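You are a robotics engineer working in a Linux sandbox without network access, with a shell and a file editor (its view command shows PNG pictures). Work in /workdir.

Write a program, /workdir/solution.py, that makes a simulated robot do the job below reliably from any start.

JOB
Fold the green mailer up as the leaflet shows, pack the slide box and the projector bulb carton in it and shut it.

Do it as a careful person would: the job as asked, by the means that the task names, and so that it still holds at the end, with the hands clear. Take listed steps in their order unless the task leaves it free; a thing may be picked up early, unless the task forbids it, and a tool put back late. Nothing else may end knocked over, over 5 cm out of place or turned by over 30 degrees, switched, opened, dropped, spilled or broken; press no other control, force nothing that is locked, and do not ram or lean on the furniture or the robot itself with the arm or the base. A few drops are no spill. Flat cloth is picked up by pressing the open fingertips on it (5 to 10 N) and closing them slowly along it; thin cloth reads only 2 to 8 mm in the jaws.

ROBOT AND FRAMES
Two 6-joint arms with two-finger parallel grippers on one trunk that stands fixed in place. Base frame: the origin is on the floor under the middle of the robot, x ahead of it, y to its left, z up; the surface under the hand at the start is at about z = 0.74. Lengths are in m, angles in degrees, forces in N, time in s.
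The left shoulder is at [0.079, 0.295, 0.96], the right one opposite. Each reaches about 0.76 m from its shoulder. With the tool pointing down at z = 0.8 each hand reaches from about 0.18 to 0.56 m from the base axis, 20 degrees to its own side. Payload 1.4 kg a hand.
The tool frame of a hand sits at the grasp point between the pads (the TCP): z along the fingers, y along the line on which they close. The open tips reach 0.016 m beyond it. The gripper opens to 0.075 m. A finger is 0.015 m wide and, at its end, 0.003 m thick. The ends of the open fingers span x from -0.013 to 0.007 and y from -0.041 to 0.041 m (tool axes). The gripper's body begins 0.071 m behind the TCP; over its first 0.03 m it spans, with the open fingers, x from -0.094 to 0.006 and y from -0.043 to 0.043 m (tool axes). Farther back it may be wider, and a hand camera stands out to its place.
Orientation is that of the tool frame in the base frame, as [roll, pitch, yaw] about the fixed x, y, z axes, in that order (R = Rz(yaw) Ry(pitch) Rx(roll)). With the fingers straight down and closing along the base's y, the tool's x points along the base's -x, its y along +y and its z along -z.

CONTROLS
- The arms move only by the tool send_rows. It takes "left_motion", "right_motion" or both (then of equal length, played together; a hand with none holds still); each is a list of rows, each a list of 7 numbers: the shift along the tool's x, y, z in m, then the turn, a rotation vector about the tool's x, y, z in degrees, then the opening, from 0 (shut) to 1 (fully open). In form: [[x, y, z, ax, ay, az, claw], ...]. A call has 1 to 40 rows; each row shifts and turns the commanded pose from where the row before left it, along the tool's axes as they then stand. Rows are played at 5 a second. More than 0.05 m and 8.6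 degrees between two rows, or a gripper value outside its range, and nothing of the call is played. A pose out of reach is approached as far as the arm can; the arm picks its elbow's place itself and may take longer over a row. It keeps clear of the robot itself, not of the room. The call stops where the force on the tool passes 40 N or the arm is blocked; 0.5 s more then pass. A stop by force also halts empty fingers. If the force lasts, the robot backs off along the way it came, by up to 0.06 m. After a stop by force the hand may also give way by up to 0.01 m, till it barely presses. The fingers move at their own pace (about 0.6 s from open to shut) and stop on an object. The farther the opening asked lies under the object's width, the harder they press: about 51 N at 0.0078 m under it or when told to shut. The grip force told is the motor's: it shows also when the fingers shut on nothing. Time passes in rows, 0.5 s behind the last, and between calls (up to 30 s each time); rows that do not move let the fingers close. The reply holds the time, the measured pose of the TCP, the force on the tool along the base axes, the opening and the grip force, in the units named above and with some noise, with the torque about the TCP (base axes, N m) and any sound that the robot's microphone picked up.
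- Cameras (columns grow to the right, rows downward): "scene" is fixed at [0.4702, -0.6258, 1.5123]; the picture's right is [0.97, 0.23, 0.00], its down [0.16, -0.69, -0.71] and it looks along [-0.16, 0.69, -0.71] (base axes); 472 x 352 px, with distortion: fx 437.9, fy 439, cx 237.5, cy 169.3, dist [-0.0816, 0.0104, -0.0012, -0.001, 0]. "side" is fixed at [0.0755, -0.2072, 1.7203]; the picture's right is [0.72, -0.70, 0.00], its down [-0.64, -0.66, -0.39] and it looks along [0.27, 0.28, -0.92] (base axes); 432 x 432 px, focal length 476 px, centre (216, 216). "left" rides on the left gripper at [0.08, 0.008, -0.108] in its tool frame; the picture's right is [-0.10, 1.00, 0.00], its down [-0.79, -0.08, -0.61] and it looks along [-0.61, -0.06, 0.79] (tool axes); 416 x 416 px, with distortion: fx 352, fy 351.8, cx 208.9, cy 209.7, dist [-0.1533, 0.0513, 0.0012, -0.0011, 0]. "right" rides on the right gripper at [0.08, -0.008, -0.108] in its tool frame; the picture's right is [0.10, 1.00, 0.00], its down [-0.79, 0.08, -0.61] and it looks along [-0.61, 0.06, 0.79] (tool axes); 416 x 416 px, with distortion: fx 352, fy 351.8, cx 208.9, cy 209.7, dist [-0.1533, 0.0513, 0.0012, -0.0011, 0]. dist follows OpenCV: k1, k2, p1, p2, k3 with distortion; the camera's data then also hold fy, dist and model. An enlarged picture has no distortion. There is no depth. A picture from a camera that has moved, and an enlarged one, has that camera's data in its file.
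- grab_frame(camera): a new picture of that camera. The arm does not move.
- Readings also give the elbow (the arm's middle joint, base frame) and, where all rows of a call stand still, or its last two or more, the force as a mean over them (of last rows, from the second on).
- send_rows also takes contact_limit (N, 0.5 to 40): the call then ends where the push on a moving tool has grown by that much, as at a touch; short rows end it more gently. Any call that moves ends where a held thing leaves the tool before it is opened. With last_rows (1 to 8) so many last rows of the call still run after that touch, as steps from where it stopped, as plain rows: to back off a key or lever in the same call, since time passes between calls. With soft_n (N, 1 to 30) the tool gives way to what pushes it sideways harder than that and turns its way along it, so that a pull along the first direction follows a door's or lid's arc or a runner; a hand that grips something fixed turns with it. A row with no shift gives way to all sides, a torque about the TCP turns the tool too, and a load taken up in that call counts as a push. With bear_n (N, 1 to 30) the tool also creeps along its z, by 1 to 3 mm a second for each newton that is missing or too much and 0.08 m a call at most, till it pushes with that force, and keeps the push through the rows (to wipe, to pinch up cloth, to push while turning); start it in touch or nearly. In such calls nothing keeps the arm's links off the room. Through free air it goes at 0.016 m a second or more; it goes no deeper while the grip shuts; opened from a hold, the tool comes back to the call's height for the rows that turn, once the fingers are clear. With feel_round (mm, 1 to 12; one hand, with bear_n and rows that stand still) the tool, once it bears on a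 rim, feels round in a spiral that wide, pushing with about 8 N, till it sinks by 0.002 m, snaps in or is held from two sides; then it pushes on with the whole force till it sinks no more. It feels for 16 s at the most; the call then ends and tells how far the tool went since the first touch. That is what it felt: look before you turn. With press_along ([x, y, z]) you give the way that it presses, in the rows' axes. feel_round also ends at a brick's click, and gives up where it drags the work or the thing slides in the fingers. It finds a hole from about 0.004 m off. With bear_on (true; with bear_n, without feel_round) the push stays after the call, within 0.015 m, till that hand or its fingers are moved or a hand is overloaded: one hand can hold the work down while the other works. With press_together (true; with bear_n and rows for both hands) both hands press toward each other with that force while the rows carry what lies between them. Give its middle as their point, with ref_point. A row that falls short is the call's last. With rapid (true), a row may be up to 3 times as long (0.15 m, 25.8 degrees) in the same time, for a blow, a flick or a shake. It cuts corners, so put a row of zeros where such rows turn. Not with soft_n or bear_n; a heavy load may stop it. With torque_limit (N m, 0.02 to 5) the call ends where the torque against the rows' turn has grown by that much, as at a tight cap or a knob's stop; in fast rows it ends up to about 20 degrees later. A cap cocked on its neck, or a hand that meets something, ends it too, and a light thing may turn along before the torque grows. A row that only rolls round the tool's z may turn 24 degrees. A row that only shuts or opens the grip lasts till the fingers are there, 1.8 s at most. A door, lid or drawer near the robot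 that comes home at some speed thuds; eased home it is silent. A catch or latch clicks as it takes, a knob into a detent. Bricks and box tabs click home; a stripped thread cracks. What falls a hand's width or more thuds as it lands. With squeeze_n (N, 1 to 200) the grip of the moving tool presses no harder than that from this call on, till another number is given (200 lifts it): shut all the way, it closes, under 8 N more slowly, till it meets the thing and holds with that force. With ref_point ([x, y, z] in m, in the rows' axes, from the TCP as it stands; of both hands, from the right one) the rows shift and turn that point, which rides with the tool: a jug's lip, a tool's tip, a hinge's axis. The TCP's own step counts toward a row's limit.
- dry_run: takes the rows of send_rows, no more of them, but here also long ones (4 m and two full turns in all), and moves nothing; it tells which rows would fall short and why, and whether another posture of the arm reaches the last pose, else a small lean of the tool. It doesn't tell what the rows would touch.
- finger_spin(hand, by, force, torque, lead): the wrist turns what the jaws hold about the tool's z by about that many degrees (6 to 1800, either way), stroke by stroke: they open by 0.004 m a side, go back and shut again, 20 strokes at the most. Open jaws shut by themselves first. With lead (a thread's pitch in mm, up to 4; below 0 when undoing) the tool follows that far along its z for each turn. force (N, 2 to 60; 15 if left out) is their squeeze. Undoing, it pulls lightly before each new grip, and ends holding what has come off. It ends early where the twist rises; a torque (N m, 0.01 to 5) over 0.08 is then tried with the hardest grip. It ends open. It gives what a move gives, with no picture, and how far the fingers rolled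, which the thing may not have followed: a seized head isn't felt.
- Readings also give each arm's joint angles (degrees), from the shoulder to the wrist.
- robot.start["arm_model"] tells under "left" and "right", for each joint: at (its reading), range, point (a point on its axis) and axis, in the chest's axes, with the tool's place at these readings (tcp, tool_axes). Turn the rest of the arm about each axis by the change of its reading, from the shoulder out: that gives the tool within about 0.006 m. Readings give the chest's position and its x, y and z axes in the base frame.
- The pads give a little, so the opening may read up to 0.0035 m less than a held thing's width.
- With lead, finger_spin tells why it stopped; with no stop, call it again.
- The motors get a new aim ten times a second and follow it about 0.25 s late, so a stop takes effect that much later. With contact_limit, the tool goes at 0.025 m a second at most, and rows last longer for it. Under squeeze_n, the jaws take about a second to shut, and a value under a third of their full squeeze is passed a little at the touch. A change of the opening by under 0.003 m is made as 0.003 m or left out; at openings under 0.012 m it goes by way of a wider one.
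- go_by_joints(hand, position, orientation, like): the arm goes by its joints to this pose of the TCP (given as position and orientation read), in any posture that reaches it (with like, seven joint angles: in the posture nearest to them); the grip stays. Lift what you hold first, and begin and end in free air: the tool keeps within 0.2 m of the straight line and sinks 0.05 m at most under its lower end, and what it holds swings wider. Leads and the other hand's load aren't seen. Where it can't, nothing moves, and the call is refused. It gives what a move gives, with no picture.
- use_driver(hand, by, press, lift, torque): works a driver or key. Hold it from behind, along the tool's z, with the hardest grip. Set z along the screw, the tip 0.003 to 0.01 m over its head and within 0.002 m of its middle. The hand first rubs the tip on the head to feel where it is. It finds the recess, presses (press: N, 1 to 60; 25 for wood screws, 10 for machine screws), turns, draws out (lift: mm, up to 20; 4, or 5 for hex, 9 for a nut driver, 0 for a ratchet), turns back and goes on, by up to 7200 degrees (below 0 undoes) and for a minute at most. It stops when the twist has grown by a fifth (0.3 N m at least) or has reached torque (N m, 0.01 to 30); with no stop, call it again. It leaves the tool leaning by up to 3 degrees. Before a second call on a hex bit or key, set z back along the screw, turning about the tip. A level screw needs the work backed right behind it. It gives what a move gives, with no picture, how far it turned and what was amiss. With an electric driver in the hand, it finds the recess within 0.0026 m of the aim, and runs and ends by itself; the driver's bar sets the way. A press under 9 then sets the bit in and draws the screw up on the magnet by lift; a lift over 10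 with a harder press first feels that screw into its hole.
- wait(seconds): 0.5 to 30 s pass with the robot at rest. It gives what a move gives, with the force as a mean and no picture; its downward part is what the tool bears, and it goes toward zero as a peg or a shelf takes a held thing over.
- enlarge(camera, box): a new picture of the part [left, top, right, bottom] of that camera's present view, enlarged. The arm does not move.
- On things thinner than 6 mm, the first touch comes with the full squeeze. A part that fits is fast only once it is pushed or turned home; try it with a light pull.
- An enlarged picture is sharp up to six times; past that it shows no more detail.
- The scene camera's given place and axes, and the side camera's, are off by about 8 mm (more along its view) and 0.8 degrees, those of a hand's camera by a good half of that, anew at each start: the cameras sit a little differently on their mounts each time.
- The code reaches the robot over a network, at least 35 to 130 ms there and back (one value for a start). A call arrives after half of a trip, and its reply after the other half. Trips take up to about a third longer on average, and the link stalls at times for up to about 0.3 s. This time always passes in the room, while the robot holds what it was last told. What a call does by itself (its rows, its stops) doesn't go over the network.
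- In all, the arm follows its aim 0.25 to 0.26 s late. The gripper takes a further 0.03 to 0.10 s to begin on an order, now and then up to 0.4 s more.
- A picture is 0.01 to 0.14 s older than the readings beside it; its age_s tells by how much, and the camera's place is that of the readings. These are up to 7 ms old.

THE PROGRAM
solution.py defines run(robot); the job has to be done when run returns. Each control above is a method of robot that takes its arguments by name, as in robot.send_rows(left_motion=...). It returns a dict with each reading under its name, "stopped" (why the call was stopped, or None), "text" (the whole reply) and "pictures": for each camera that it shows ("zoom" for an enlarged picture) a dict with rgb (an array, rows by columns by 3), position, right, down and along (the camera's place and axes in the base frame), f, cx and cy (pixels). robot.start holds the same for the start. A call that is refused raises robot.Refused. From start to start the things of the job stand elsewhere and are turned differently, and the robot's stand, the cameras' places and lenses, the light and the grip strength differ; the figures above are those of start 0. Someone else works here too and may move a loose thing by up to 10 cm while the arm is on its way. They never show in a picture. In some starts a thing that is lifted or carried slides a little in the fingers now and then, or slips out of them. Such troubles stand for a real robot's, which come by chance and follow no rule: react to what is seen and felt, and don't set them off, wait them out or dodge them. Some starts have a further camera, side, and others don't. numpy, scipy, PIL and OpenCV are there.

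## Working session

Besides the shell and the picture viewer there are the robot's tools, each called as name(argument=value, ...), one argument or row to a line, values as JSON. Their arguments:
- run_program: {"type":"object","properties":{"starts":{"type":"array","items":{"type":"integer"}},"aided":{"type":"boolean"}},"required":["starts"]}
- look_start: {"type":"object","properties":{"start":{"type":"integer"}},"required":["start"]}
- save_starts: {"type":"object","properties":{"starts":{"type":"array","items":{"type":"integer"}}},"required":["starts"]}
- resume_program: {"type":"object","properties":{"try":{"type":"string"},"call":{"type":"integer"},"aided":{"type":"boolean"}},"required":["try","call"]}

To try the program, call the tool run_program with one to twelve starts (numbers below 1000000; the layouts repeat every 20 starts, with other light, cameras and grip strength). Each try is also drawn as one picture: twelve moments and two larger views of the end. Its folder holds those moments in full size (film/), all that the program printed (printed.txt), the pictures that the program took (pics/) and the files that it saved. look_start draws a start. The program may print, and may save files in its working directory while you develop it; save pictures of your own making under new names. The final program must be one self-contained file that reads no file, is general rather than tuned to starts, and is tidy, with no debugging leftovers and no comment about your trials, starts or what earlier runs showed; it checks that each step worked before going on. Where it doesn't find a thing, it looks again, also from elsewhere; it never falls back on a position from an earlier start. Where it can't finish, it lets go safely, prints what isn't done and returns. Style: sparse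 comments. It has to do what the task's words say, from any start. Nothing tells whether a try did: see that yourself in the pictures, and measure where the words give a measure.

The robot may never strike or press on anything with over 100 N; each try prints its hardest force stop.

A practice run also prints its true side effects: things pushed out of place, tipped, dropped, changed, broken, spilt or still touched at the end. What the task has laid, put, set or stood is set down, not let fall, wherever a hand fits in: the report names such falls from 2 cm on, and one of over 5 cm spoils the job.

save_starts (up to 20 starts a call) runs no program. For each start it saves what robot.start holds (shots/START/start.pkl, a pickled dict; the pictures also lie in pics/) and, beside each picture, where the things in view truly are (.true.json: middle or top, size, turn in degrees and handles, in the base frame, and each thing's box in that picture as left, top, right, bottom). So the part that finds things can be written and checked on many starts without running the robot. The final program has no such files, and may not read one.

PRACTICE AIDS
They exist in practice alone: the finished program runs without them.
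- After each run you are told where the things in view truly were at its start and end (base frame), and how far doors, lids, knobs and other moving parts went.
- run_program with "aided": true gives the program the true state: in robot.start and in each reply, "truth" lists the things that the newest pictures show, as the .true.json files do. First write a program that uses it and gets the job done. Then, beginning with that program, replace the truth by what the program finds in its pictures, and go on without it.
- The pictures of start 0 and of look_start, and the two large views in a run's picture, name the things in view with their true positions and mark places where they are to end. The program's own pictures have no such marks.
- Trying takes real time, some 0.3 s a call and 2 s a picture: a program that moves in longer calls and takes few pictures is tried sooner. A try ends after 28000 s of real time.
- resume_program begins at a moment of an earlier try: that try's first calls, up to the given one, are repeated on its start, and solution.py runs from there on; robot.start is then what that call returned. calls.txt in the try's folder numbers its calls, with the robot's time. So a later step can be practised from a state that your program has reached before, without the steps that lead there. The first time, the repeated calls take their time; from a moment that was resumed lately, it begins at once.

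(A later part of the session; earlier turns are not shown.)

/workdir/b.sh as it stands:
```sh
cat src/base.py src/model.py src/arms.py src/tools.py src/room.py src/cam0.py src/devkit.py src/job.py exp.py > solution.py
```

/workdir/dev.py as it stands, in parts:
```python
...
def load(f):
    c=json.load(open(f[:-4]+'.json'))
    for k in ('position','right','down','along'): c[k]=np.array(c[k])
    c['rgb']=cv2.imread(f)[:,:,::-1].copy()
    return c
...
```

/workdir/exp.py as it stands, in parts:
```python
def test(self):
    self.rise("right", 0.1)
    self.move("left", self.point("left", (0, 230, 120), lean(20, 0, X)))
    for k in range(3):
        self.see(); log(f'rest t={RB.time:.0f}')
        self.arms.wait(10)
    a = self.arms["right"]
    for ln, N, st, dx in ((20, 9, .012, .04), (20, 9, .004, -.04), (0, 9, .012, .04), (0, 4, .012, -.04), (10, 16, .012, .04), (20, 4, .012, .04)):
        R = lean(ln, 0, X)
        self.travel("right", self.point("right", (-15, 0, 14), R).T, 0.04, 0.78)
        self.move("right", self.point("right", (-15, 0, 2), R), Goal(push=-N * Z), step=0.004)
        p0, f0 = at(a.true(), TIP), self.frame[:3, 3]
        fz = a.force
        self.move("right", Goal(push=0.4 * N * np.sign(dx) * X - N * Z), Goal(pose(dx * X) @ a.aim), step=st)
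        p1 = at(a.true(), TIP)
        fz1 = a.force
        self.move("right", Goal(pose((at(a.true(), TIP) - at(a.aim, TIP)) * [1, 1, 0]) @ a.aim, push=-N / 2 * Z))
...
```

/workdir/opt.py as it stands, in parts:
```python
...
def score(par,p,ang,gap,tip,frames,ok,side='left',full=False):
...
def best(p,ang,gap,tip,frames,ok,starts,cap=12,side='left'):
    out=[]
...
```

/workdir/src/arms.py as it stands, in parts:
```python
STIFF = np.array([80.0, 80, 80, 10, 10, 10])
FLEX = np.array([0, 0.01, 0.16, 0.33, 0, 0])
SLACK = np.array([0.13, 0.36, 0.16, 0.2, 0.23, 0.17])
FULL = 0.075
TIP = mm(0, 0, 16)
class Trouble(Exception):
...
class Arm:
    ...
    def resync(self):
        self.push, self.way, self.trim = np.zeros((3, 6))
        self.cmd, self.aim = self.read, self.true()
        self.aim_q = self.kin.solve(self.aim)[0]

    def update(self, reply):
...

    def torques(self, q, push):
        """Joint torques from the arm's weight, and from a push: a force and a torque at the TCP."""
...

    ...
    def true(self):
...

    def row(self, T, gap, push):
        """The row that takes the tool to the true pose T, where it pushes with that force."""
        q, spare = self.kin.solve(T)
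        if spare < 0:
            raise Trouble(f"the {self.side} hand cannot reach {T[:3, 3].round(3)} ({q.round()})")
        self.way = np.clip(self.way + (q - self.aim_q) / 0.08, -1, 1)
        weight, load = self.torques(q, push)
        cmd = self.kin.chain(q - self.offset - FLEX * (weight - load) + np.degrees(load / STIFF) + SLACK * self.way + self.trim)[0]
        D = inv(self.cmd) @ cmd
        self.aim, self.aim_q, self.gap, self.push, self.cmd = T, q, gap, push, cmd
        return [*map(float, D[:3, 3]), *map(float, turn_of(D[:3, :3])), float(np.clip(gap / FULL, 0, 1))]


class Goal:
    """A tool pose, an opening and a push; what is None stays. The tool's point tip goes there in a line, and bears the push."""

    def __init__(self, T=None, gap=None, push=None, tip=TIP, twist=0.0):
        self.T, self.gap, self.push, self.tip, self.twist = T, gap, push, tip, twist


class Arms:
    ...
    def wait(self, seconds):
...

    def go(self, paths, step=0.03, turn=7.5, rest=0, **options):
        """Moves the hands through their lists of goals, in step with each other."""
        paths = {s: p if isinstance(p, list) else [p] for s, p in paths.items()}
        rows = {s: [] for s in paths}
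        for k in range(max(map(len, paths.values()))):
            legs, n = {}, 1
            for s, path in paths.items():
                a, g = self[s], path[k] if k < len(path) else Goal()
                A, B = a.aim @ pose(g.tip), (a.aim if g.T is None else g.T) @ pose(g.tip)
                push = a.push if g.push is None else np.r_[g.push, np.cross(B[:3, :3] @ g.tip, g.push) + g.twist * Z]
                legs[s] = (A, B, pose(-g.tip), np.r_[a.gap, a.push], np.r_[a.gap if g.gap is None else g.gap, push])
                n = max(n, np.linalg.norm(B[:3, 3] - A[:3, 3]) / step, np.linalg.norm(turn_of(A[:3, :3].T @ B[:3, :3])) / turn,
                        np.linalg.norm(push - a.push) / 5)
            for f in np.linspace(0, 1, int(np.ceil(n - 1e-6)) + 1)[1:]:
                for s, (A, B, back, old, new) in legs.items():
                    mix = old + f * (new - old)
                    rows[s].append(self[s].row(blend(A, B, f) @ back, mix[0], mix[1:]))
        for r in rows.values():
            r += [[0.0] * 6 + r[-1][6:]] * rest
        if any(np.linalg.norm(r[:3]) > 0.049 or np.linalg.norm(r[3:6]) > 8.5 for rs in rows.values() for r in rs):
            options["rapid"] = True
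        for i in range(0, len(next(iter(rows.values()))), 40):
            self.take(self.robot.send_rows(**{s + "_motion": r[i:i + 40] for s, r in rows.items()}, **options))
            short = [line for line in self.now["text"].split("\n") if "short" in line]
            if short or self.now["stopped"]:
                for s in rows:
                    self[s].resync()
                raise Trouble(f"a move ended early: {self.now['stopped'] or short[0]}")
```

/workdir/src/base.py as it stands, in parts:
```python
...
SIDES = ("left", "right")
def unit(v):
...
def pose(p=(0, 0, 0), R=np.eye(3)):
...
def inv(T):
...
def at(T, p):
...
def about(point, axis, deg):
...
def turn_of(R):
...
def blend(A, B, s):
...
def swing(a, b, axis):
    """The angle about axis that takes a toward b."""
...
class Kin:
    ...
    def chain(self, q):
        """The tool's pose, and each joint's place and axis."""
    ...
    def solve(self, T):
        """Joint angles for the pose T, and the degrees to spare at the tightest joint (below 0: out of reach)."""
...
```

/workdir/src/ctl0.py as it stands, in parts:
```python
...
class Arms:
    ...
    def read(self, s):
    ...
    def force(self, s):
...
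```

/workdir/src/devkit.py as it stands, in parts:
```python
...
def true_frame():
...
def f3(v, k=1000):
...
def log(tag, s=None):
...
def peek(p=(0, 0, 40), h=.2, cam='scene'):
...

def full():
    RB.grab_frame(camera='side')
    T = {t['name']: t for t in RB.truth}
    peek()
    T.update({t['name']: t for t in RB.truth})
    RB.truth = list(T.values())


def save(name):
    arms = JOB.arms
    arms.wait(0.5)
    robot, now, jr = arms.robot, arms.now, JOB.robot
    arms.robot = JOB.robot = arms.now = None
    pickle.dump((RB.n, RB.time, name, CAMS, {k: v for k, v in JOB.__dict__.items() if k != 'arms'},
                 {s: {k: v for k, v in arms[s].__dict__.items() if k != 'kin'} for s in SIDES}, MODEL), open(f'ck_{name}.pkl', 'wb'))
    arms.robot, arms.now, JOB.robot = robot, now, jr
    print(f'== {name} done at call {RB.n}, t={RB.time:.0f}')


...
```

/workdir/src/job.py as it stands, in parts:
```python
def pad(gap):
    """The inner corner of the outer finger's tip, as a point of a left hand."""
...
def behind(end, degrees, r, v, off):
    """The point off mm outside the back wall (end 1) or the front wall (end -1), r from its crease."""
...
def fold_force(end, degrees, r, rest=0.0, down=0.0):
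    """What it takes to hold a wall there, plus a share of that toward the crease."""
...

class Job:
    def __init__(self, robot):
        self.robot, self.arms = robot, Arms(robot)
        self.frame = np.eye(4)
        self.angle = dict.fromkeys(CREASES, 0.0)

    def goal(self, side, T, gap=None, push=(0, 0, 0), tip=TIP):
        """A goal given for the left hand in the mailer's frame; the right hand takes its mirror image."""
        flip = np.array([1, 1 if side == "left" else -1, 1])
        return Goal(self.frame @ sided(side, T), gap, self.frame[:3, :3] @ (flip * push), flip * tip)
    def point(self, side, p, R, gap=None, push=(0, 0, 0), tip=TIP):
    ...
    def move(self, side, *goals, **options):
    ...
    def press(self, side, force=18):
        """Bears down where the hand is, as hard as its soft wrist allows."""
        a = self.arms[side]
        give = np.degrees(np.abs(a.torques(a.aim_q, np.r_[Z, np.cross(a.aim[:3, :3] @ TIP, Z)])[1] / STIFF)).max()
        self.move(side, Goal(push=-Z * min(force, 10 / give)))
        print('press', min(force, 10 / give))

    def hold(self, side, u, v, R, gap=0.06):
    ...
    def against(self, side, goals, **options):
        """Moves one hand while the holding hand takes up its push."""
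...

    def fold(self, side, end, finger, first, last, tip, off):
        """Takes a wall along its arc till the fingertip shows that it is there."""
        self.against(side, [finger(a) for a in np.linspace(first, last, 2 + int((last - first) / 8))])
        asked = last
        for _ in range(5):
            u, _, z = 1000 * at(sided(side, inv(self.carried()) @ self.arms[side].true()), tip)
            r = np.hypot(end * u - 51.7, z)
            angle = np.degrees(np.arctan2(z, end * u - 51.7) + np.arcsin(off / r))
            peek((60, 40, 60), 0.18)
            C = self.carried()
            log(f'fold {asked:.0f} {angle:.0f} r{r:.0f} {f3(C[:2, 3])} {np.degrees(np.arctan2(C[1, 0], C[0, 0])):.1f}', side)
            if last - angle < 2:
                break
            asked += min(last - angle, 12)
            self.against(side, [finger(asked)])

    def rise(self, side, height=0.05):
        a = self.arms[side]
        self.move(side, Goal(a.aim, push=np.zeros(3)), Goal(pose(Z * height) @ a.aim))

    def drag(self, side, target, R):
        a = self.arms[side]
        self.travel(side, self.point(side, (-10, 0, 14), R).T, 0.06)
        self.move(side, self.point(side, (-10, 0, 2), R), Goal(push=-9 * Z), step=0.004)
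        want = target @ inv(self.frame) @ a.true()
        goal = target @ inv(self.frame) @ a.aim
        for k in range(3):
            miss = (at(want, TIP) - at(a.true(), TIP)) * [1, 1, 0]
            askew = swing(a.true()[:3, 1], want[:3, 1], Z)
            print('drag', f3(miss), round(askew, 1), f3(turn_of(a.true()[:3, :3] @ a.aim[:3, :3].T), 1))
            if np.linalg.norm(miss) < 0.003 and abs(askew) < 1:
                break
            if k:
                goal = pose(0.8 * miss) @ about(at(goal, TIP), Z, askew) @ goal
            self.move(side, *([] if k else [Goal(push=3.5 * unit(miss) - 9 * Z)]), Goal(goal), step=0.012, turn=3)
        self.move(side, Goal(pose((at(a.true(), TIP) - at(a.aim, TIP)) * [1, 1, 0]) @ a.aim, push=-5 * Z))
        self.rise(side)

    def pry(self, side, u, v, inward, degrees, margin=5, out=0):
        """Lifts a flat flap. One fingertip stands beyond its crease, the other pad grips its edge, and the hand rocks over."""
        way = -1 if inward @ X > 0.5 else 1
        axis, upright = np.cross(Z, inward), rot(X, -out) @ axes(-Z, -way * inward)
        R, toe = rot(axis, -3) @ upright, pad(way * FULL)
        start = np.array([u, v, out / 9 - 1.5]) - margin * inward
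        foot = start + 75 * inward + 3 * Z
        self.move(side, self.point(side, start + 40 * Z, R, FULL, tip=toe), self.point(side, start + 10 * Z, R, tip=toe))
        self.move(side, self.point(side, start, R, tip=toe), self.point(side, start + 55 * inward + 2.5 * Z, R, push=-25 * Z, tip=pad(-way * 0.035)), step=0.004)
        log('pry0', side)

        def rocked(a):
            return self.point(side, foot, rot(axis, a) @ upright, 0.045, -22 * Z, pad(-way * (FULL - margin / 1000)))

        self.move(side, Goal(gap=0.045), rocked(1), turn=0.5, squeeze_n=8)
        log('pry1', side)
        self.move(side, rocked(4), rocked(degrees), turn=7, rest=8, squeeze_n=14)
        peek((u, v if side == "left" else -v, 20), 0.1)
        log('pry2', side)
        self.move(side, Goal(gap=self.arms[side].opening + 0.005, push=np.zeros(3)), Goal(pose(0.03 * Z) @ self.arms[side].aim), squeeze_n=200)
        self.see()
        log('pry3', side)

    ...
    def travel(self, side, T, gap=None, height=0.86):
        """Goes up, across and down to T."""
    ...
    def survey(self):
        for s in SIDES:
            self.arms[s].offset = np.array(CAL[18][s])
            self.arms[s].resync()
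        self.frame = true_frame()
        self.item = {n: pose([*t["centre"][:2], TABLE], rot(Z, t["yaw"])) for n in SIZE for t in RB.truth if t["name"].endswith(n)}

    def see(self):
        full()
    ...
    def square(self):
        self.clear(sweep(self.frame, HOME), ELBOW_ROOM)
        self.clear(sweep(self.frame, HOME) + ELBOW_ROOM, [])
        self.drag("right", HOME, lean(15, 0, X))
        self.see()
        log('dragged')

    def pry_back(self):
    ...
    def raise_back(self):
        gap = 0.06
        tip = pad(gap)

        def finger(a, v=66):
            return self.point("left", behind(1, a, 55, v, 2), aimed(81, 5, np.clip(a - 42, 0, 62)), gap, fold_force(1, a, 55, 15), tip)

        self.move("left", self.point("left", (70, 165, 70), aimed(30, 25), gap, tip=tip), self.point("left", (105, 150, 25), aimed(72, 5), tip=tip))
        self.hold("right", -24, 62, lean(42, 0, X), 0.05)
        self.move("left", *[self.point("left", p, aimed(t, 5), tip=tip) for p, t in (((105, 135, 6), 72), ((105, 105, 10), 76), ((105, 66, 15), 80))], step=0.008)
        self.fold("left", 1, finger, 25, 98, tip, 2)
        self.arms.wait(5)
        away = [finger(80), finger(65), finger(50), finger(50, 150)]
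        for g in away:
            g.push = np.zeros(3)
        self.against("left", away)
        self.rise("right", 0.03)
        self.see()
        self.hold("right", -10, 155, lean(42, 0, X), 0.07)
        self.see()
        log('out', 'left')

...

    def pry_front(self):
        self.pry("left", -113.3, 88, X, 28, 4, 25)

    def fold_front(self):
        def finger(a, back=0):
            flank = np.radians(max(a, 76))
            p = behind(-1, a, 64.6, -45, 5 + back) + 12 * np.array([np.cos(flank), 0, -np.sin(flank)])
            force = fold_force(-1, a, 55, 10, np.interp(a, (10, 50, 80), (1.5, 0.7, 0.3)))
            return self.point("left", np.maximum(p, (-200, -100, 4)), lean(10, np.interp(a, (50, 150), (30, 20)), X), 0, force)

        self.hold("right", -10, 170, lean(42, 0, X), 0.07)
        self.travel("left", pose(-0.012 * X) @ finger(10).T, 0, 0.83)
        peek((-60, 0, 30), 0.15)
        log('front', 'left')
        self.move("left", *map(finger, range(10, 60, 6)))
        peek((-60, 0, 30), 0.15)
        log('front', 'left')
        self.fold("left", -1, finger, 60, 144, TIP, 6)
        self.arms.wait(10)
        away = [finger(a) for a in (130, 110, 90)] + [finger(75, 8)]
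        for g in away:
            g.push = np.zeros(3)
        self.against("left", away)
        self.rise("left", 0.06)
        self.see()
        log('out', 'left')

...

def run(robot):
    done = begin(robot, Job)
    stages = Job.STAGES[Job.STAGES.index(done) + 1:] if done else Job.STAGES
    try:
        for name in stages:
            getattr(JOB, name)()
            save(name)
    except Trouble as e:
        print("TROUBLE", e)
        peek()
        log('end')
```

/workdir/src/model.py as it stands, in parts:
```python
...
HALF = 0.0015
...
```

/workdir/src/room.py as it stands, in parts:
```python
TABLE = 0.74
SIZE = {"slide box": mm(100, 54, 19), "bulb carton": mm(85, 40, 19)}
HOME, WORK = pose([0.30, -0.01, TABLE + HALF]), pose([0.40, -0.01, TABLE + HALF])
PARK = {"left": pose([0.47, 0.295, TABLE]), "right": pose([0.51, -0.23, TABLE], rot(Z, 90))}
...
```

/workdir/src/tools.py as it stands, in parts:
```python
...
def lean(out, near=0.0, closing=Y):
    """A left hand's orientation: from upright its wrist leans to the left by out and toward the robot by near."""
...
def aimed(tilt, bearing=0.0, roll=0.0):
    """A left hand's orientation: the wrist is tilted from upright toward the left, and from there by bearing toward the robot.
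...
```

resume_program(
  try="048_start18",
  call=51,
  aided=true,
)

```text
start 18: the program ran to its end; ended at 192 s after 54 calls; force stops 0; side effects: none; picture: runs/049_start18/film.png
truly, at the start (base frame, m): green mailer middle [0.336, -0.103, 0.741], turned -91.0 degrees; slide box middle [0.49, 0.253, 0.749], turned -8.0 degrees; green mailer inside top [0.34, -0.103, 0.743], turned -91.0 degrees; projector bulb carton middle [0.543, -0.367, 0.749], turned -74.0 degrees; pump strainer middle [0.375, 0.65, 0.904], turned -90.0 degrees; pump housing middle [0.384, 0.642, 0.869], turned -90.0 degrees; pump gasket middle [0.375, 0.65, 0.841], turned -90.0 degrees; scrap tray middle [0.45, 0.415, 0.754], turned -90.0 degrees; worn impeller middle [0.27, 0.46, 0.753], turned -90.0 degrees; pump motor middle [0.375, 0.65, 0.828], turned -90.0 degrees; knurled panel nut middle [0.26, -0.551, 0.755], turned -90.0 degrees; knurled panel nut middle [0.26, -0.609, 0.755], turned -90.0 degrees; cartridge fuse middle [0.321, -0.58, 0.761], turned -90.0 degrees; cartridge fuse middle [0.369, -0.58, 0.761], turned -90.0 degrees; fuse parts board middle [0.35, -0.58, 0.752], turned -90.0 degrees; main plug middle [0.44, -0.58, 0.772], turned -90.0 degrees
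truly, at the end (base frame, m): green mailer middle [0.356, -0.009, 0.741], turned -92.0 degrees; slide box middle [0.464, 0.287, 0.749], turned 0.0 degrees; green mailer inside top [0.36, -0.01, 0.743], turned -92.0 degrees; projector bulb carton middle [0.543, -0.367, 0.749], turned -74.0 degrees; green mailer back wall middle [0.418, -0.012, 0.772], turned to 70.7 degrees (shut 90.0, open 0.0); green mailer front wall middle [0.273, -0.006, 0.742], turned to 0.3 degrees (shut 90.0, open 0.0); green mailer right outer wall middle [0.351, -0.125, 0.742], turned to 0.1 degrees (shut 90.0, open 0.0); green mailer right back ear middle [0.414, -0.115, 0.771], turned to -1.0 degrees (shut 90.0, open 0.0); green mailer lid middle [0.446, -0.013, 0.85], turned to -0.1 degrees (shut 90.0, open 0.0); green mailer right front ear middle [0.269, -0.109, 0.742], turned to 1.1 degrees (shut 90.0, open 0.0); green mailer left back ear middle [0.422, 0.09, 0.771], turned to -1.0 degrees (shut 90.0, open 0.0); green mailer left outer wall middle [0.361, 0.106, 0.742], turned to 0.0 degrees (shut 90.0, open 0.0); green mailer right lid wing middle [0.442, -0.109, 0.85], turned to 0.1 degrees (shut 90.0, open 0.0); green mailer right wall top middle [0.35, -0.161, 0.742], turned to -0.5 degrees (shut 90.0, open 0.0); green mailer left front ear middle [0.278, 0.096, 0.742], turned to 1.0 degrees (shut 90.0, open 0.0); green mailer left inner wall middle [0.364, 0.177, 0.742], turned to -0.0 degrees (shut 90.0, open 0.0)
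truly, parts that move: green mailer right wall top turns from 90 (shut) to 0 (open) degrees: -0.6 at the start, -1 to -0.5 on the way, -0.5 at the end; green mailer right inner wall turns from 90 (shut) to 0 (open) degrees: 0.7 at the start, 0.7 to 1.1 on the way, 0.9 at the end; green mailer right outer wall turns from 90 (shut) to 0 (open) degrees: -0 at the start, -0 to 0.3 on the way, 0.1 at the end; green mailer left lid wing turns from 90 (shut) to 0 (open) degrees: 0.2 at the start, -1.2 to 0.2 on the way, -1.2 at the end; green mailer left back ear turns from 90 (shut) to 0 (open) degrees: 1.4 at the start, -4.3 to 1.4 on the way, -1 at the end; green mailer right front ear turns from 90 (shut) to 0 (open) degrees: 1.4 at the start, 1.1 to 1.4 on the way, 1.1 at the end; green mailer right back ear turns from 90 (shut) to 0 (open) degrees: -1.3 at the start, -4.3 to -1 on the way, -1 at the end; green mailer left wall top turns from 90 (shut) to 0 (open) degrees: 0.2 at the start, -0 to 0.2 on the way, 0.1 at the end
rest t=113 Lbaea=-1 Lliwi=-1 Rbaea=-1 Rfrea=1 Rin=1 Rto=-1 | [0.303, -0.015, 0.742] y-2 t0
rest t=124 Lbaea=-1 Lliwi=-1 Rbaea=-1 Rfrea=1 Rin=1 Rto=-1 | [0.303, -0.015, 0.742] y-2 t0
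rest t=135 Lbaea=-1 Lliwi=-1 Rbaea=-1 Rfrea=1 Rin=1 Rto=-1 | [0.303, -0.015, 0.742] y-2 t0
l20 N9 st0.012 hand [32 -3 -1] blank [23 1 0] F [-0.5  0.7 10.3] [-6.1 -1.8 10.1] ba=75 Lbaea=-1 Lfrea=1 Rbaea=-1 Rfrea=1 Rto=-1 | [0.326, -0.014, 0.741] y-2 t0
l20 N9 st0.004 hand [-36 0 1] blank [-25 0 0] F [ 0.9  1.6 12.7] [4.6 0.3 6.5] ba=74 Lbaea=-1 Lfrea=1 Rbaea=-1 Rfrea=1 Rto=-1 | [0.301, -0.014, 0.741] y-2 t0
l0 N9 st0.012 hand [38 1 -0] blank [26 2 0] F [-2.3 -2.8 10. ] [-4.3 -0.7  7.7] ba=73 Lbaea=-1 Lfrea=1 Lliwi=-1 Rbaea=-1 Rfrea=1 | [0.327, -0.012, 0.741] y-3 t0
l0 N4 st0.012 hand [-38 2 1] blank [-21 1 0] F [-0.5 -0.5  5.7] [2.1 1.3 1.8] ba=72 Lbaea=-1 Lfrea=1 Rbaea=-1 Rfrea=1 Rto=-1 | [0.306, -0.011, 0.741] y-3 t0
l10 N16 st0.012 hand [36 -3 -1] blank [27 0 0] F [ 1.1  2.1 19. ] [-7.7  0.5 15.9] ba=71 Lbaea=-1 Lfrea=1 Rbaea=-1 Rfrea=1 | [0.333, -0.011, 0.741] y-3 t0
l20 N4 st0.012 hand [35 -0 -0] blank [23 2 0] F [1.6 0.6 5.8] [-3.3 -0.5  3.2] ba=71 Lbaea=-1 Lfrea=1 Rbaea=-1 Rfrea=1 | [0.356, -0.009, 0.741] y-2 t0
== test done at call 105, t=192
```

```bash
cd /workdir
python3 - <<'E'
import re
s=open('src/job.py').read()
a=s.index('    def fold(self'); b=s.index('    def rise(self')
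s=s[:a]+'''    def fold(self, side, name, finger, first, rest):
        """Bends a wall well past upright, and farther each time, till it springs back to that angle."""
        asked = 12 + rest / 0.6
        for _ in range(4):
            self.against(side, [finger(a) for a in np.linspace(first, asked, 2 + int((asked - first) / 8))])
            full()
            log(f'fold {asked:.0f}', side)
            self.arms.wait(4)
            first = 65
            self.against(side, [slack(finger(a)) for a in np.linspace(asked, first, 5)[1:]])
            self.see()
            log('rest', side)
            if self.angle[name] > rest - 3:
                return
            asked += min(12, (rest - self.angle[name]) / 0.6)
        raise Trouble(f"the {name} wall does not stay up")

'''+s[b:]
a=s.index('    def drag(self'); b=s.index('    def pry(self')
s=s[:a]+'''    def drag(self, side, target, u=-10):
        """Slides the mailer under two fingertips, which creep ahead of it on the way."""
        a, R = self.arms[side], lean(18, 0, X)
        for _ in range(6):
            miss, askew = target[:3, 3] - self.frame[:3, 3], swing(self.frame[:3, 0], target[:3, 0], Z)
            log(f'drag {f3(miss)} {askew:.1f}')
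            if np.linalg.norm(miss) < 0.007 and abs(askew) < 2.5:
                return
            self.travel(side, self.point(side, (u, 0, 14), R).T, 0.06, 0.79)
            self.move(side, self.point(side, (u, 0, 2), R), Goal(push=-9 * Z), step=0.004)
            self.move(side, Goal(push=4 * unit(miss) - 9 * Z), Goal(pose(0.35 * miss + 0.002 * unit(miss)) @ target @ inv(self.frame) @ a.aim), step=0.012, turn=3)
            self.move(side, Goal(pose((at(a.true(), TIP) - at(a.aim, TIP)) * [1, 1, 0]) @ a.aim, push=-5 * Z))
            self.rise(side, 0.03)
            self.see()
        raise Trouble("the mailer does not slide into place")

'''+s[b:]
s=s.replace('''class Job:
''','''def slack(goal):
    goal.push = np.zeros(3)
    return goal


class Job:
''')
s=s.replace('''        self.frame = true_frame()

    def square''','''        self.frame = true_frame()
        self.angle.update(true_angles())

    def square''')
s=s.replace('''        self.drag("right", HOME, lean(15, 0, X))
        self.see()
        log('dragged')
''','''        self.drag("right", HOME)
''')
a=s.index('        self.fold("left", 1, finger, 25, 98'); b=s.index('    def pry_front')
s=s[:a]+'''        self.against("left", [finger(a) for a in np.linspace(25, 106, 11)])
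        self.arms.wait(5)
        full()
        log('raised', 'left')
        self.against("left", [slack(g) for g in (finger(80), finger(65), finger(50), finger(50, 150))])
        self.rise("right", 0.03)
        self.move("left", self.point("left", (20, 230, 120), lean(30, 0, X)))
        self.see()
        log('out', 'left')

    def midway(self):
        self.drag("right", MIDWAY, -15)

    def over_back(self):
        def finger(a, v=64, off=6):
            R = aimed(*(np.interp(a, (50, 57, 70, 90, 110, 140), k) for k in ((80, 76, 70, 58, 50, 45), (-8, -18, -24, -35, -45, -50), (0, -5, -10, -3, 0, 0))))
            return self.point("left", behind(1, a, 52, v, off), R, 0, fold_force(1, a, 52, 55, np.interp(a, (70, 90), (0, 0.3))))

        self.hold("right", -10, 155, lean(42, 0, X), 0.07)
        self.see()
        first = self.angle["back"]
        self.move("left", self.point("left", (85, 180, 50), aimed(70, -5), 0), finger(first, 150, 14), finger(first, 64, 10), step=0.02)
        log('in', 'left')
        self.fold("left", "back", finger, first + 4, 88)
        self.move("left", self.point("left", (90, 160, 70), aimed(55, -10)), self.point("left", (0, 230, 120), lean(20, 0, X)))
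        self.rise("right", 0.06)

    def shift(self):
        self.drag("right", WORK, -20)
        self.move("right", self.point("right", (-10, 170, 80), lean(40, 0, X)))

'''+s[b:]
a=s.index('        self.fold("left", -1, finger, 60')
s=s[:a]+'''        self.fold("left", "front", finger, 60, 86)
        self.rise("left", 0.06)
        self.see()
        log('out', 'left')

    STAGES = "survey square pry_back raise_back midway over_back shift pry_front fold_front".split()
'''+s[s.index('\n\ndef run(robot)'):]
s=s.replace("push=-25 * Z, tip=pad(-way * 0.035))","push=-(25 - out / 4) * Z, tip=pad(-way * 0.035))").replace("0.045, -22 * Z, pad(","0.045, -(22 - out / 5) * Z, pad(")
s=s.replace("        print('press', min(force, 10 / give))\n","")
open('src/job.py','w').write(s)
s=open('src/room.py').read()
s=s.replace("HOME, WORK = pose([0.30, -0.01, TABLE + HALF]), pose([0.40, -0.01, TABLE + HALF])","HOME, MIDWAY, WORK = (pose([x, -0.01, TABLE + HALF]) for x in (0.30, 0.34, 0.40))")
open('src/room.py','w').write(s)
s=open('src/devkit.py').read()
a=s.index('def full():'); b=s.index('def save(')
s=s[:a]+'''def true_angles():
    out = {}
    for t in RB.truth:
        if "now" in t and t["name"].startswith("green mailer "):
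            n = t["name"][13:].replace(" wall top", " top").replace(" wall", "").replace("lid wing", "wing").replace(" flap", "").replace("lid tuck", "tuck")
            out[n] = t["now"]
    return out


def full(cams=('side', 'left', 'right')):
    T, P = {}, {}
    for c in cams:
        P[c] = RB.grab_frame(camera=c)['pictures'][c]
        T.update({t['name']: t for t in RB.truth})
    P['zoom'] = peek((20, 0, 50), 0.25)['pictures']['zoom']
    T.update({t['name']: t for t in RB.truth})
    RB.truth = list(T.values())
    pickle.dump((P, RB.truth, {s: {k: v for k, v in JOB.arms[s].__dict__.items()} for s in SIDES} if 0 else
                 {s: (JOB.arms[s].read, JOB.arms[s].q, JOB.arms[s].push, JOB.arms[s].true(), JOB.arms[s].opening) for s in SIDES}), open(f'view_{RB.n:03d}.pkl', 'wb'))


'''+s[b:]
s=s.replace("pickle.dump((P, RB.truth, {s: {k: v for k, v in JOB.arms[s].__dict__.items()} for s in SIDES} if 0 else\n                 {s:","pickle.dump((P, RB.truth, {s:")
open('src/devkit.py','w').write(s)
E
: > exp.py; sh b.sh; python3 -c "import solution"; python3 - <<'E'
import json,glob
for t in json.load(open(glob.glob('/workdir/shots/18/pics/*scene.true.json')[0])): 
    print(t['name'] if isinstance(t,dict) else t)
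E
```

```text
time_s
things
```

resume_program(
  try="047_start18",
  call=26,
  aided=true,
)

```text
start 18: the program ran to its end; ended at 109 s after 46 calls; force stops 0; side effects: ml box right inner is still touched; picture: runs/050_start18/film.png
truly, at the start (base frame, m): green mailer middle [0.336, -0.103, 0.741], turned -91.0 degrees; slide box middle [0.49, 0.253, 0.749], turned -8.0 degrees; green mailer inside top [0.34, -0.103, 0.743], turned -91.0 degrees; projector bulb carton middle [0.543, -0.367, 0.749], turned -74.0 degrees; pump strainer middle [0.375, 0.65, 0.904], turned -90.0 degrees; pump housing middle [0.384, 0.642, 0.869], turned -90.0 degrees; pump gasket middle [0.375, 0.65, 0.841], turned -90.0 degrees; scrap tray middle [0.45, 0.415, 0.754], turned -90.0 degrees; worn impeller middle [0.27, 0.46, 0.753], turned -90.0 degrees; pump motor middle [0.375, 0.65, 0.828], turned -90.0 degrees; knurled panel nut middle [0.26, -0.551, 0.755], turned -90.0 degrees; knurled panel nut middle [0.26, -0.609, 0.755], turned -90.0 degrees; cartridge fuse middle [0.321, -0.58, 0.761], turned -90.0 degrees; cartridge fuse middle [0.369, -0.58, 0.761], turned -90.0 degrees; fuse parts board middle [0.35, -0.58, 0.752], turned -90.0 degrees; main plug middle [0.44, -0.58, 0.772], turned -90.0 degrees
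truly, at the end (base frame, m): green mailer middle [0.338, -0.009, 0.742], turned -90.0 degrees; slide box middle [0.464, 0.287, 0.749], turned 0.0 degrees; green mailer inside top [0.342, -0.009, 0.743], turned -90.0 degrees; projector bulb carton middle [0.543, -0.367, 0.749], turned -74.0 degrees; green mailer right wall top middle [0.338, -0.161, 0.741], turned to -0.6 degrees (shut 90.0, open 0.0); green mailer right inner wall middle [0.337, -0.196, 0.741], turned to 0.7 degrees (shut 90.0, open 0.0); green mailer right outer wall middle [0.338, -0.125, 0.742], turned to -0.1 degrees (shut 90.0, open 0.0); green mailer right front ear middle [0.255, -0.112, 0.743], turned to 1.2 degrees (shut 90.0, open 0.0); green mailer right back ear middle [0.413, -0.112, 0.761], turned to -1.3 degrees (shut 90.0, open 0.0); green mailer left inner wall middle [0.338, 0.178, 0.742], turned to 0.5 degrees (shut 90.0, open 0.0); green mailer left wall top middle [0.338, 0.143, 0.742], turned to 0.4 degrees (shut 90.0, open 0.0); green mailer left outer wall middle [0.338, 0.107, 0.742], turned to 0.0 degrees (shut 90.0, open 0.0); green mailer left back ear middle [0.413, 0.093, 0.762], turned to 1.2 degrees (shut 90.0, open 0.0); green mailer right lid wing middle [0.477, -0.105, 0.815], turned to 0.1 degrees (shut 90.0, open 0.0); green mailer front wall middle [0.254, -0.009, 0.742], turned to 1.0 degrees (shut 90.0, open 0.0); green mailer back wall middle [0.414, -0.009, 0.763], turned to 40.4 degrees (shut 90.0, open 0.0)
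truly, parts that move: green mailer left inner wall turns from 90 (shut) to 0 (open) degrees: -0 at the start, -0 to 0.6 on the way, 0.5 at the end; green mailer left wall top turns from 90 (shut) to 0 (open) degrees: -0 at the start, -0 to 1.4 on the way, 0.4 at the end; green mailer left lid wing turns from 90 (shut) to 0 (open) degrees: 0 at the start, -1.4 to 0 on the way, -1.2 at the end; green mailer left back ear turns from 90 (shut) to 0 (open) degrees: 0 at the start, -0.2 to 10.9 on the way, 1.2 at the end; green mailer left outer wall turns from 90 (shut) to 0 (open) degrees: -0 at the start, -5.6 to 1.6 on the way, 0 at the end; green mailer back wall turns from 90 (shut) to 0 (open) degrees: -0 at the start, -0 to 87.3 on the way, 40.4 at the end; green mailer front wall turns from 90 (shut) to 0 (open) degrees: 0 at the start, 0 to 1.3 on the way, 1 at the end; green mailer right outer wall turns from 90 (shut) to 0 (open) degrees: -0 at the start, -0.1 to 2.6 on the way, -0.1 at the end
raised l [12 61 67] e [6 3 7] [-1 1 1] g59.4 ba=87 fr=1 Lbaea=1 Lliwi=-1 Lou=-5 Lto=1 li=-1 Rbaea=-2 Rfrea=2 Rou=2 | [0.298, -0.013, 0.744] y2 t2
out l [42 222 120] e [0 0 1] [-0 -0 0] g59.1 ba=44 fr=1 Lbaea=1 Lliwi=-1 Rbaea=-2 Rfrea=1 Rou=1 | [0.299, -0.013, 0.741] y0 t0
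== raise_back done at call 45, t=87
drag [41 3 -0] 0.0 ba=44 fr=1 Lbaea=1 Lliwi=-1 Rbaea=-2 Rfrea=1 Rou=1 | [0.299, -0.013, 0.741] y0 t0
drag [7 -1 -0] 1.0 ba=41 fr=1 Lbaea=1 Lfrea=1 li=-1 Rbaea=-1 Rfrea=1 | [0.333, -0.009, 0.741] y-1 t0
drag [2 -1 -0] 0.0 ba=40 fr=1 Lbaea=1 Lfrea=1 li=-1 Rbaea=-1 Rfrea=1 | [0.338, -0.009, 0.741] y0 t0
== midway done at call 64, t=103
TROUBLE the left hand cannot reach [0.441 0.157 0.767] ([ -2.  85.  50.  88.  14. -44.])
end ba=40 fr=1 Lbaea=1 Rbaea=-1 Rfrea=1 Rin=1 | [0.338, -0.009, 0.742] y0 t0
```

```bash
cd /workdir; cat > d6.py <<'E'
exec(open('/workdir/opt.py').read())
for x0 in (.33,.34):
  F=[pose([x0,-.01,.7415]),pose([x0+.008,-.003,.7415]),pose([x0+.008,-.017,.7415])]
  for a,v,off in ((40,150,14),(40,64,10),(45,64,10),(50,64,10),(50,64,6),(57,64,6),(70,64,6),(90,64,6),(110,64,6),(140,64,6),(160,64,6)):
    s=[np.interp(a,(50,57,70,90,110,140),k) for k in ((80,76,70,58,50,45),(-8,-18,-24,-35,-45,-50),(0,-5,-10,-3,0,0))]
    p=behind(a,52,v,off)
    w,why=score(s,p,{'back':a},0,TIP,F,{'back':8},full=True)
    print(x0,a,v,np.round(s),round(w),why,'|',best(p,{'back':a},0,TIP,F,{'back':8},[s],8))
E
OMP_NUM_THREADS=1 python3 d6.py
```

```text
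0.33 40 150 [80. -8.  0.] -8 ('rail', 'table') | [69, -8, 0] 8 ('rail', 'table')
0.33 40 64 [80. -8.  0.] -5 ('rail', 'table') | [79, -7, 0] -4 ('rail', 'table')
0.33 45 64 [80. -8.  0.] -2 ('rail', 'left wing') | [80, -9, 0] -2 ('rail', 'left wing')
0.33 50 64 [80. -8.  0.] -1 ('rail', 'left wing') | [82, -11, 0] 0 ('rail', 'table')
0.33 50 64 [80. -8.  0.] -5 ('finger', 'left back ear') | [84, -14, 3] -1 ('finger', 'left back ear')
0.33 57 64 [ 76. -18.  -5.] -5 ('rail', 'left wing') | [82, -16, -4] -0 ('finger', 'left back ear')
0.33 70 64 [ 70. -24. -10.] 2 ('finger', 'left back ear') | [69, -25, -18] 3 ('finger', 'left back ear')
0.33 90 64 [ 58. -35.  -3.] 3 ('ik', 1, [16, 74, 47, 85, 36, -29]) | [66, -29, -1] 5 ('finger', 'left back ear')
0.33 110 64 [ 50. -45.   0.] 2 ('ik', 2, [23, 72, 47, 86, 45, -33]) | [50, -42, 0] 8 ('ik', 1, [20, 67, 56, 80, 45, -31])
0.33 140 64 [ 45. -50.   0.] 11 ('ik', 2, [26, 66, 59, 77, 50, -32]) | [45, -50, 0] 11 ('ik', 2, [26, 66, 59, 77, 50, -32])
0.33 160 64 [ 45. -50.   0.] 11 ('finger', 'left back ear') | [45, -50, 0] 11 ('finger', 'left back ear')
0.34 40 150 [80. -8.  0.] -8 ('rail', 'table') | [69, -8, 0] 8 ('rail', 'table')
0.34 40 64 [80. -8.  0.] -5 ('rail', 'table') | [79, -7, 0] -4 ('rail', 'table')
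0.34 45 64 [80. -8.  0.] -2 ('rail', 'left wing') | [80, -9, 0] -2 ('rail', 'left wing')
0.34 50 64 [80. -8.  0.] -1 ('rail', 'left wing') | [82, -11, 0] 0 ('rail', 'table')
0.34 50 64 [80. -8.  0.] -5 ('finger', 'left back ear') | [85, -13, 3] -2 ('finger', 'left back ear')
0.34 57 64 [ 76. -18.  -5.] -5 ('rail', 'left wing') | [82, -16, 6] -1 ('finger', 'left back ear')
0.34 70 64 [ 70. -24. -10.] 0 ('ik', 1, [12, 84, 39, 88, 23, -23]) | [68, -25, -18] 3 ('finger', 'lid')
0.34 90 64 [ 58. -35.  -3.] -2 ('ik', 1, [16, 79, 38, 90, 37, -30]) | [66, -27, 1] 5 ('finger', 'left back ear')
0.34 110 64 [ 50. -45.   0.] -3 ('ik', 2, [22, 76, 38, 91, 45, -33]) | [50, -39, -5] 8 ('finger', 'lid')
0.34 140 64 [ 45. -50.   0.] 8 ('ik', 2, [25, 69, 54, 80, 50, -33]) | [45, -50, 0] 8 ('ik', 2, [25, 68, 54, 80, 50, -33])
0.34 160 64 [ 45. -50.   0.] 11 ('finger', 'left back ear') | [45, -50, 0] 11 ('finger', 'left back ear')
```

```bash
cd /workdir; python3 - <<'E'
s=open('src/arms.py').read()
a=s.index('    def row(self'); b=s.index('class Goal')
s=s[:a]+'''    def row(self, T, gap, push, tip):
        """The row that takes the tool to the true pose T, where it pushes with that force. At the end of its reach it leans about its tip."""
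        for leaned in range(16):
            q, spare = self.kin.solve(T)
            way = np.clip(self.way + (q - self.aim_q) / 0.08, -1, 1)
            weight, load = self.torques(q, push)
            cmd = self.kin.chain(q - self.offset - FLEX * (weight - load) + np.degrees(load / STIFF) + SLACK * way)[0]
            if spare > -3 and self.kin.solve(cmd)[1] > 1.5:
                break
            T = about(at(T, tip), np.cross(at(T, tip) - self.kin.point[0], Z), 1) @ T
        else:
            raise Trouble(f"the {self.side} hand cannot reach {T[:3, 3].round(3)} ({q.round()})")
        if leaned: print('leaned', self.side, leaned, q.round())
        D = inv(self.cmd) @ cmd
        self.aim, self.aim_q, self.way, self.gap, self.push, self.cmd = T, q, way, gap, push, cmd
        return [*map(float, D[:3, 3]), *map(float, turn_of(D[:3, :3])), float(np.clip(gap / FULL, 0, 1))]


'''+s[b:]
s=s.replace("self.push, self.way, self.trim = np.zeros((3, 6))","self.push, self.way = np.zeros((2, 6))")
s=s.replace("legs[s] = (A, B, pose(-g.tip),","legs[s] = (A, B, g.tip,").replace("for s, (A, B, back, old, new)","for s, (A, B, tip, old, new)").replace("blend(A, B, f) @ back, mix[0], mix[1:])","blend(A, B, f) @ pose(-tip), mix[0], mix[1:], tip)")
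open('src/arms.py','w').write(s)
s=open('src/job.py').read()
s=s.replace("np.linspace(25, 106, 11)])\n        self.arms.wait(5)","np.linspace(25, 120, 13)])\n        self.arms.wait(8)")
s=s.replace("((80, 76, 70, 58, 50, 45), (-8, -18, -24, -35, -45, -50), (0, -5, -10, -3, 0, 0))","((79, 78, 69, 65, 52, 45), (-9, -15, -23, -27, -37, -46), (0, -3, -14, -3, -4, 0))")
s=s.replace("finger(first, 150, 14), finger(first, 64, 10)","finger(first, 150, 11), finger(first, 64, 8)").replace("first = self.angle[\"back\"]","first = max(46, self.angle[\"back\"])")
open('src/job.py','w').write(s)
s=open('src/room.py').read()
s=s.replace("0.34, 0.40","0.33, 0.40")
open('src/room.py','w').write(s)
E
sh b.sh; python3 -c "import solution"
```

```text
(no output)
```

resume_program(
  try="047_start18",
  call=26,
  aided=true,
)

```text
start 18: the program ran to its end; ended at 106 s after 37 calls; force stops 0; side effects: ml box right inner is still touched; picture: runs/051_start18/film.png
truly, at the start (base frame, m): green mailer middle [0.336, -0.103, 0.741], turned -91.0 degrees; slide box middle [0.49, 0.253, 0.749], turned -8.0 degrees; green mailer inside top [0.34, -0.103, 0.743], turned -91.0 degrees; projector bulb carton middle [0.543, -0.367, 0.749], turned -74.0 degrees; pump strainer middle [0.375, 0.65, 0.904], turned -90.0 degrees; pump housing middle [0.384, 0.642, 0.869], turned -90.0 degrees; pump gasket middle [0.375, 0.65, 0.841], turned -90.0 degrees; scrap tray middle [0.45, 0.415, 0.754], turned -90.0 degrees; worn impeller middle [0.27, 0.46, 0.753], turned -90.0 degrees; pump motor middle [0.375, 0.65, 0.828], turned -90.0 degrees; knurled panel nut middle [0.26, -0.551, 0.755], turned -90.0 degrees; knurled panel nut middle [0.26, -0.609, 0.755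], turned -90.0 degrees; cartridge fuse middle [0.321, -0.58, 0.761], turned -90.0 degrees; cartridge fuse middle [0.369, -0.58, 0.761], turned -90.0 degrees; fuse parts board middle [0.35, -0.58, 0.752], turned -90.0 degrees; main plug middle [0.44, -0.58, 0.772], turned -90.0 degrees
truly, at the end (base frame, m): green mailer middle [0.326, -0.01, 0.742], turned -92.0 degrees; slide box middle [0.464, 0.287, 0.749], turned 0.0 degrees; green mailer inside top [0.33, -0.01, 0.743], turned -92.0 degrees; projector bulb carton middle [0.543, -0.367, 0.749], turned -74.0 degrees; green mailer right wall top middle [0.321, -0.162, 0.741], turned to -0.5 degrees (shut 90.0, open 0.0); green mailer right inner wall middle [0.32, -0.197, 0.741], turned to 0.6 degrees (shut 90.0, open 0.0); green mailer right outer wall middle [0.322, -0.126, 0.741], turned to -0.1 degrees (shut 90.0, open 0.0); green mailer right front ear middle [0.24, -0.11, 0.742], turned to 1.2 degrees (shut 90.0, open 0.0); green mailer right back ear middle [0.394, -0.115, 0.765], turned to -1.3 degrees (shut 90.0, open 0.0); green mailer left inner wall middle [0.332, 0.177, 0.742], turned to 0.1 degrees (shut 90.0, open 0.0); green mailer left wall top middle [0.331, 0.142, 0.742], turned to -0.0 degrees (shut 90.0, open 0.0); green mailer right lid wing middle [0.447, -0.11, 0.83], turned to 0.1 degrees (shut 90.0, open 0.0); green mailer left outer wall middle [0.33, 0.106, 0.742], turned to 0.0 degrees (shut 90.0, open 0.0); green mailer left back ear middle [0.4, 0.09, 0.766], turned to 1.2 degrees (shut 90.0, open 0.0); green mailer left lid wing middle [0.453, 0.082, 0.83], turned to 0.4 degrees (shut 90.0, open 0.0); green mailer front wall middle [0.242, -0.007, 0.742], turned to 0.2 degrees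 (shut 90.0, open 0.0)
truly, parts that move: green mailer left back ear turns from 90 (shut) to 0 (open) degrees: -0.2 at the start, -0.2 to 8.1 on the way, 1.2 at the end; green mailer left outer wall turns from 90 (shut) to 0 (open) degrees: 0 at the start, -1 to 0.1 on the way, 0 at the end; green mailer left wall top turns from 90 (shut) to 0 (open) degrees: 0.6 at the start, -0.1 to 0.6 on the way, -0 at the end; green mailer left lid wing turns from 90 (shut) to 0 (open) degrees: 0 at the start, 0 to 0.4 on the way, 0.4 at the end; green mailer right inner wall turns from 90 (shut) to 0 (open) degrees: 0.1 at the start, 0.1 to 0.6 on the way, 0.6 at the end; green mailer left inner wall turns from 90 (shut) to 0 (open) degrees: 0.1 at the start, 0 to 0.1 on the way, 0.1 at the end; green mailer back wall turns from 90 (shut) to 0 (open) degrees: 15.8 at the start, 15.8 to 101.5 on the way, 50.8 at the end; green mailer right wall top turns from 90 (shut) to 0 (open) degrees: -0 at the start, -0.5 to 0.2 on the way, -0.5 at the end
raised l [-0 61 63] e [11 2 11] [-1 -1 1] g59.4 ba=102 Lbaea=2 Lou=-1 li=-2 Rbaea=-1 Rfrea=2 Rou=1 | [0.302, -0.015, 0.742] y-1 t0
out l [35 225 120] e [1 -0 1] [0 -0 -0] g59.1 ba=54 Lbaea=1 Rbaea=-1 Rfrea=1 Rou=1 | [0.302, -0.015, 0.741] y-1 t0
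== raise_back done at call 45, t=91
drag [28 5 -0] 1.0 ba=54 Lbaea=1 Rbaea=-1 Rfrea=1 Rou=1 | [0.302, -0.015, 0.741] y-1 t0
drag [4 0 -0] 2.0 ba=51 Lbaea=1 Lfrea=1 Rbaea=-1 Rfrea=1 | [0.326, -0.01, 0.741] y-2 t0
== midway done at call 55, t=100
TROUBLE the left hand cannot reach [0.427 0.152 0.777] ([ -1.  83.  53.  97.  13. -68.])
end Lbaea=1 Rbaea=-1 Rfrea=1 | [0.326, -0.01, 0.742] y-2 t0
```

```bash
cd /workdir; python3 - <<'E'
s=open('src/arms.py').read()
s=s.replace("np.cross(at(T, tip) - self.kin.point[0], Z), 1) @ T","np.cross(T[:3, 2], (at(T, -10 * TIP) - self.kin.point[0]) * [1, 1, 0]), 1) @ T")
s=s.replace("        if leaned: print('leaned', self.side, leaned, q.round())\n","        if leaned: print(f'~{leaned}', end=' ')\n")
open('src/arms.py','w').write(s)
E
sh b.sh; python3 -c "import solution"
```

```text
(no output)
```

resume_program(
  try="051_start18",
  call=55,
  aided=true,
)

```text
start 18: the program ran to its end; ended at 160 s after 53 calls; force stops 0; side effects: ml box right inner is still touched; picture: runs/052_start18/film.png
truly, at the start (base frame, m): green mailer middle [0.336, -0.103, 0.741], turned -91.0 degrees; slide box middle [0.49, 0.253, 0.749], turned -8.0 degrees; green mailer inside top [0.34, -0.103, 0.743], turned -91.0 degrees; projector bulb carton middle [0.543, -0.367, 0.749], turned -74.0 degrees; pump strainer middle [0.375, 0.65, 0.904], turned -90.0 degrees; pump housing middle [0.384, 0.642, 0.869], turned -90.0 degrees; pump gasket middle [0.375, 0.65, 0.841], turned -90.0 degrees; scrap tray middle [0.45, 0.415, 0.754], turned -90.0 degrees; worn impeller middle [0.27, 0.46, 0.753], turned -90.0 degrees; pump motor middle [0.375, 0.65, 0.828], turned -90.0 degrees; knurled panel nut middle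 [0.26, -0.551, 0.755], turned -90.0 degrees; knurled panel nut middle [0.26, -0.609, 0.755], turned -90.0 degrees; cartridge fuse middle [0.321, -0.58, 0.761], turned -90.0 degrees; cartridge fuse middle [0.369, -0.58, 0.761], turned -90.0 degrees; fuse parts board middle [0.35, -0.58, 0.752], turned -90.0 degrees; main plug middle [0.44, -0.58, 0.772], turned -90.0 degrees
truly, at the end (base frame, m): green mailer middle [0.316, -0.008, 0.742], turned -88.0 degrees; slide box middle [0.464, 0.287, 0.749], turned 0.0 degrees; green mailer inside top [0.32, -0.008, 0.743], turned -88.0 degrees; projector bulb carton middle [0.543, -0.367, 0.749], turned -74.0 degrees; green mailer right wall top middle [0.32, -0.159, 0.741], turned to -1.0 degrees (shut 90.0, open 0.0); green mailer right inner wall middle [0.321, -0.194, 0.741], turned to 1.1 degrees (shut 90.0, open 0.0); green mailer right outer wall middle [0.319, -0.124, 0.742], turned to -0.0 degrees (shut 90.0, open 0.0); green mailer left back ear middle [0.369, 0.096, 0.772], turned to -0.9 degrees (shut 90.0, open 0.0); green mailer left lid wing middle [0.379, 0.09, 0.855], turned to -1.1 degrees (shut 90.0, open 0.0); green mailer back wall middle [0.372, -0.006, 0.774], turned to 83.1 degrees (shut 90.0, open 0.0); green mailer lid middle [0.381, -0.006, 0.856], turned to 0.2 degrees (shut 90.0, open 0.0); green mailer right back ear middle [0.375, -0.109, 0.772], turned to -0.9 degrees (shut 90.0, open 0.0); green mailer right front ear middle [0.236, -0.112, 0.742], turned to 1.3 degrees (shut 90.0, open 0.0); green mailer left outer wall middle [0.313, 0.108, 0.742], turned to 0.0 degrees (shut 90.0, open 0.0); green mailer left wall top middle [0.312, 0.144, 0.742], turned to -0.0 degrees (shut 90.0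, open 0.0); green mailer right lid wing middle [0.384, -0.102, 0.855], turned to 0.1 degrees (shut 90.0, open 0.0)
truly, parts that move: green mailer left back ear turns from 90 (shut) to 0 (open) degrees: -0.2 at the start, -13.5 to 8.1 on the way, -0.9 at the end; green mailer left outer wall turns from 90 (shut) to 0 (open) degrees: 0 at the start, -1 to 0.7 on the way, 0 at the end; green mailer left wall top turns from 90 (shut) to 0 (open) degrees: 0.6 at the start, -0.1 to 0.6 on the way, -0 at the end; green mailer left lid wing turns from 90 (shut) to 0 (open) degrees: 0 at the start, -1.3 to 0.4 on the way, -1.1 at the end; green mailer right inner wall turns from 90 (shut) to 0 (open) degrees: 0.1 at the start, 0.1 to 1.3 on the way, 1.1 at the end; green mailer left inner wall turns from 90 (shut) to 0 (open) degrees: 0.1 at the start, 0 to 0.1 on the way, 0.1 at the end; green mailer back wall turns from 90 (shut) to 0 (open) degrees: 15.8 at the start, 15.8 to 142.7 on the way, 83.1 at the end; green mailer right wall top turns from 90 (shut) to 0 (open) degrees: -0 at the start, -1.2 to 0.2 on the way, -1 at the end
~2 in l [91 64 35] e [1 -0 2] [-0 -0 0] g0.0 ba=51 Lbaea=1 Rbaea=-1 Rfrea=1 Rin=1 Rto=-1 | [0.326, -0.01, 0.742] y-2 t0
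fold 159 l [5 64 25] e [11 2 6] [0 -2 -0] g0.0 ba=138 Lbaea=-5 Lliwi=-1 li=-1 Rbaea=-5 Rfrea=1 Rin=1 Rto=-1 | [0.326, -0.01, 0.741] y-2 t0
rest l [79 64 45] e [0 1 2] [-0 -0 -0] g0.0 ba=78 Lbaea=-1 Lliwi=-1 Rbaea=-1 Rfrea=1 Rin=1 Rto=-1 | [0.326, -0.01, 0.742] y-2 t0
fold 171 l [1 64 14] e [11 3 14] [-0 -1 2] g0.0 ba=142 Lbaea=-10 Lliwi=-1 Rbaea=-10 Rfrea=1 Rin=1 Rto=-1 | [0.326, -0.01, 0.741] y-2 t0
rest l [81 63 45] e [0 1 2] [-0 -0 -0] g0.0 ba=83 Lbaea=-1 Lliwi=-1 Rbaea=-1 Rfrea=1 Rin=1 Rto=-1 | [0.325, -0.01, 0.742] y-1 t0
fold 179 l [-0 64 7] e [19 1 17] [-1 -3 2] g0.0 ba=142 Lbaea=-12 Lliwi=-1 Rbaea=-12 Rfrea=1 Rin=1 Rto=-1 | [0.325, -0.01, 0.741] y-1 t0
rest l [81 63 45] e [1 0 2] [-0 -0 -0] g0.0 ba=83 Lbaea=-1 Lliwi=-1 Rbaea=-1 Rfrea=1 Rin=1 Rto=-1 | [0.323, -0.009, 0.742] y-1 t0
fold 187 l [-1 64 -1] e [27 -2 18] [-2 -4 2] g0.0 ba=139 Lbaea=-8 Lliwi=-1 Lou=1 li=2 Rbaea=-8 Rfrea=1 Rin=1 Rto=-1 | [0.322, -0.009, 0.741] y-1 t0
rest l [89 59 45] e [-0 -1 2] [-0 -0 -0] g0.0 ba=83 Lbaea=-1 Lliwi=-1 Rbaea=-1 Rfrea=1 Rin=1 Rto=-1 | [0.316, -0.008, 0.742] y2 t0
TROUBLE the back wall does not stay up
end ba=83 Lbaea=-1 Lliwi=-1 Rbaea=-1 Rfrea=1 Rin=1 Rto=-1 | [0.316, -0.008, 0.742] y2 t0
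```

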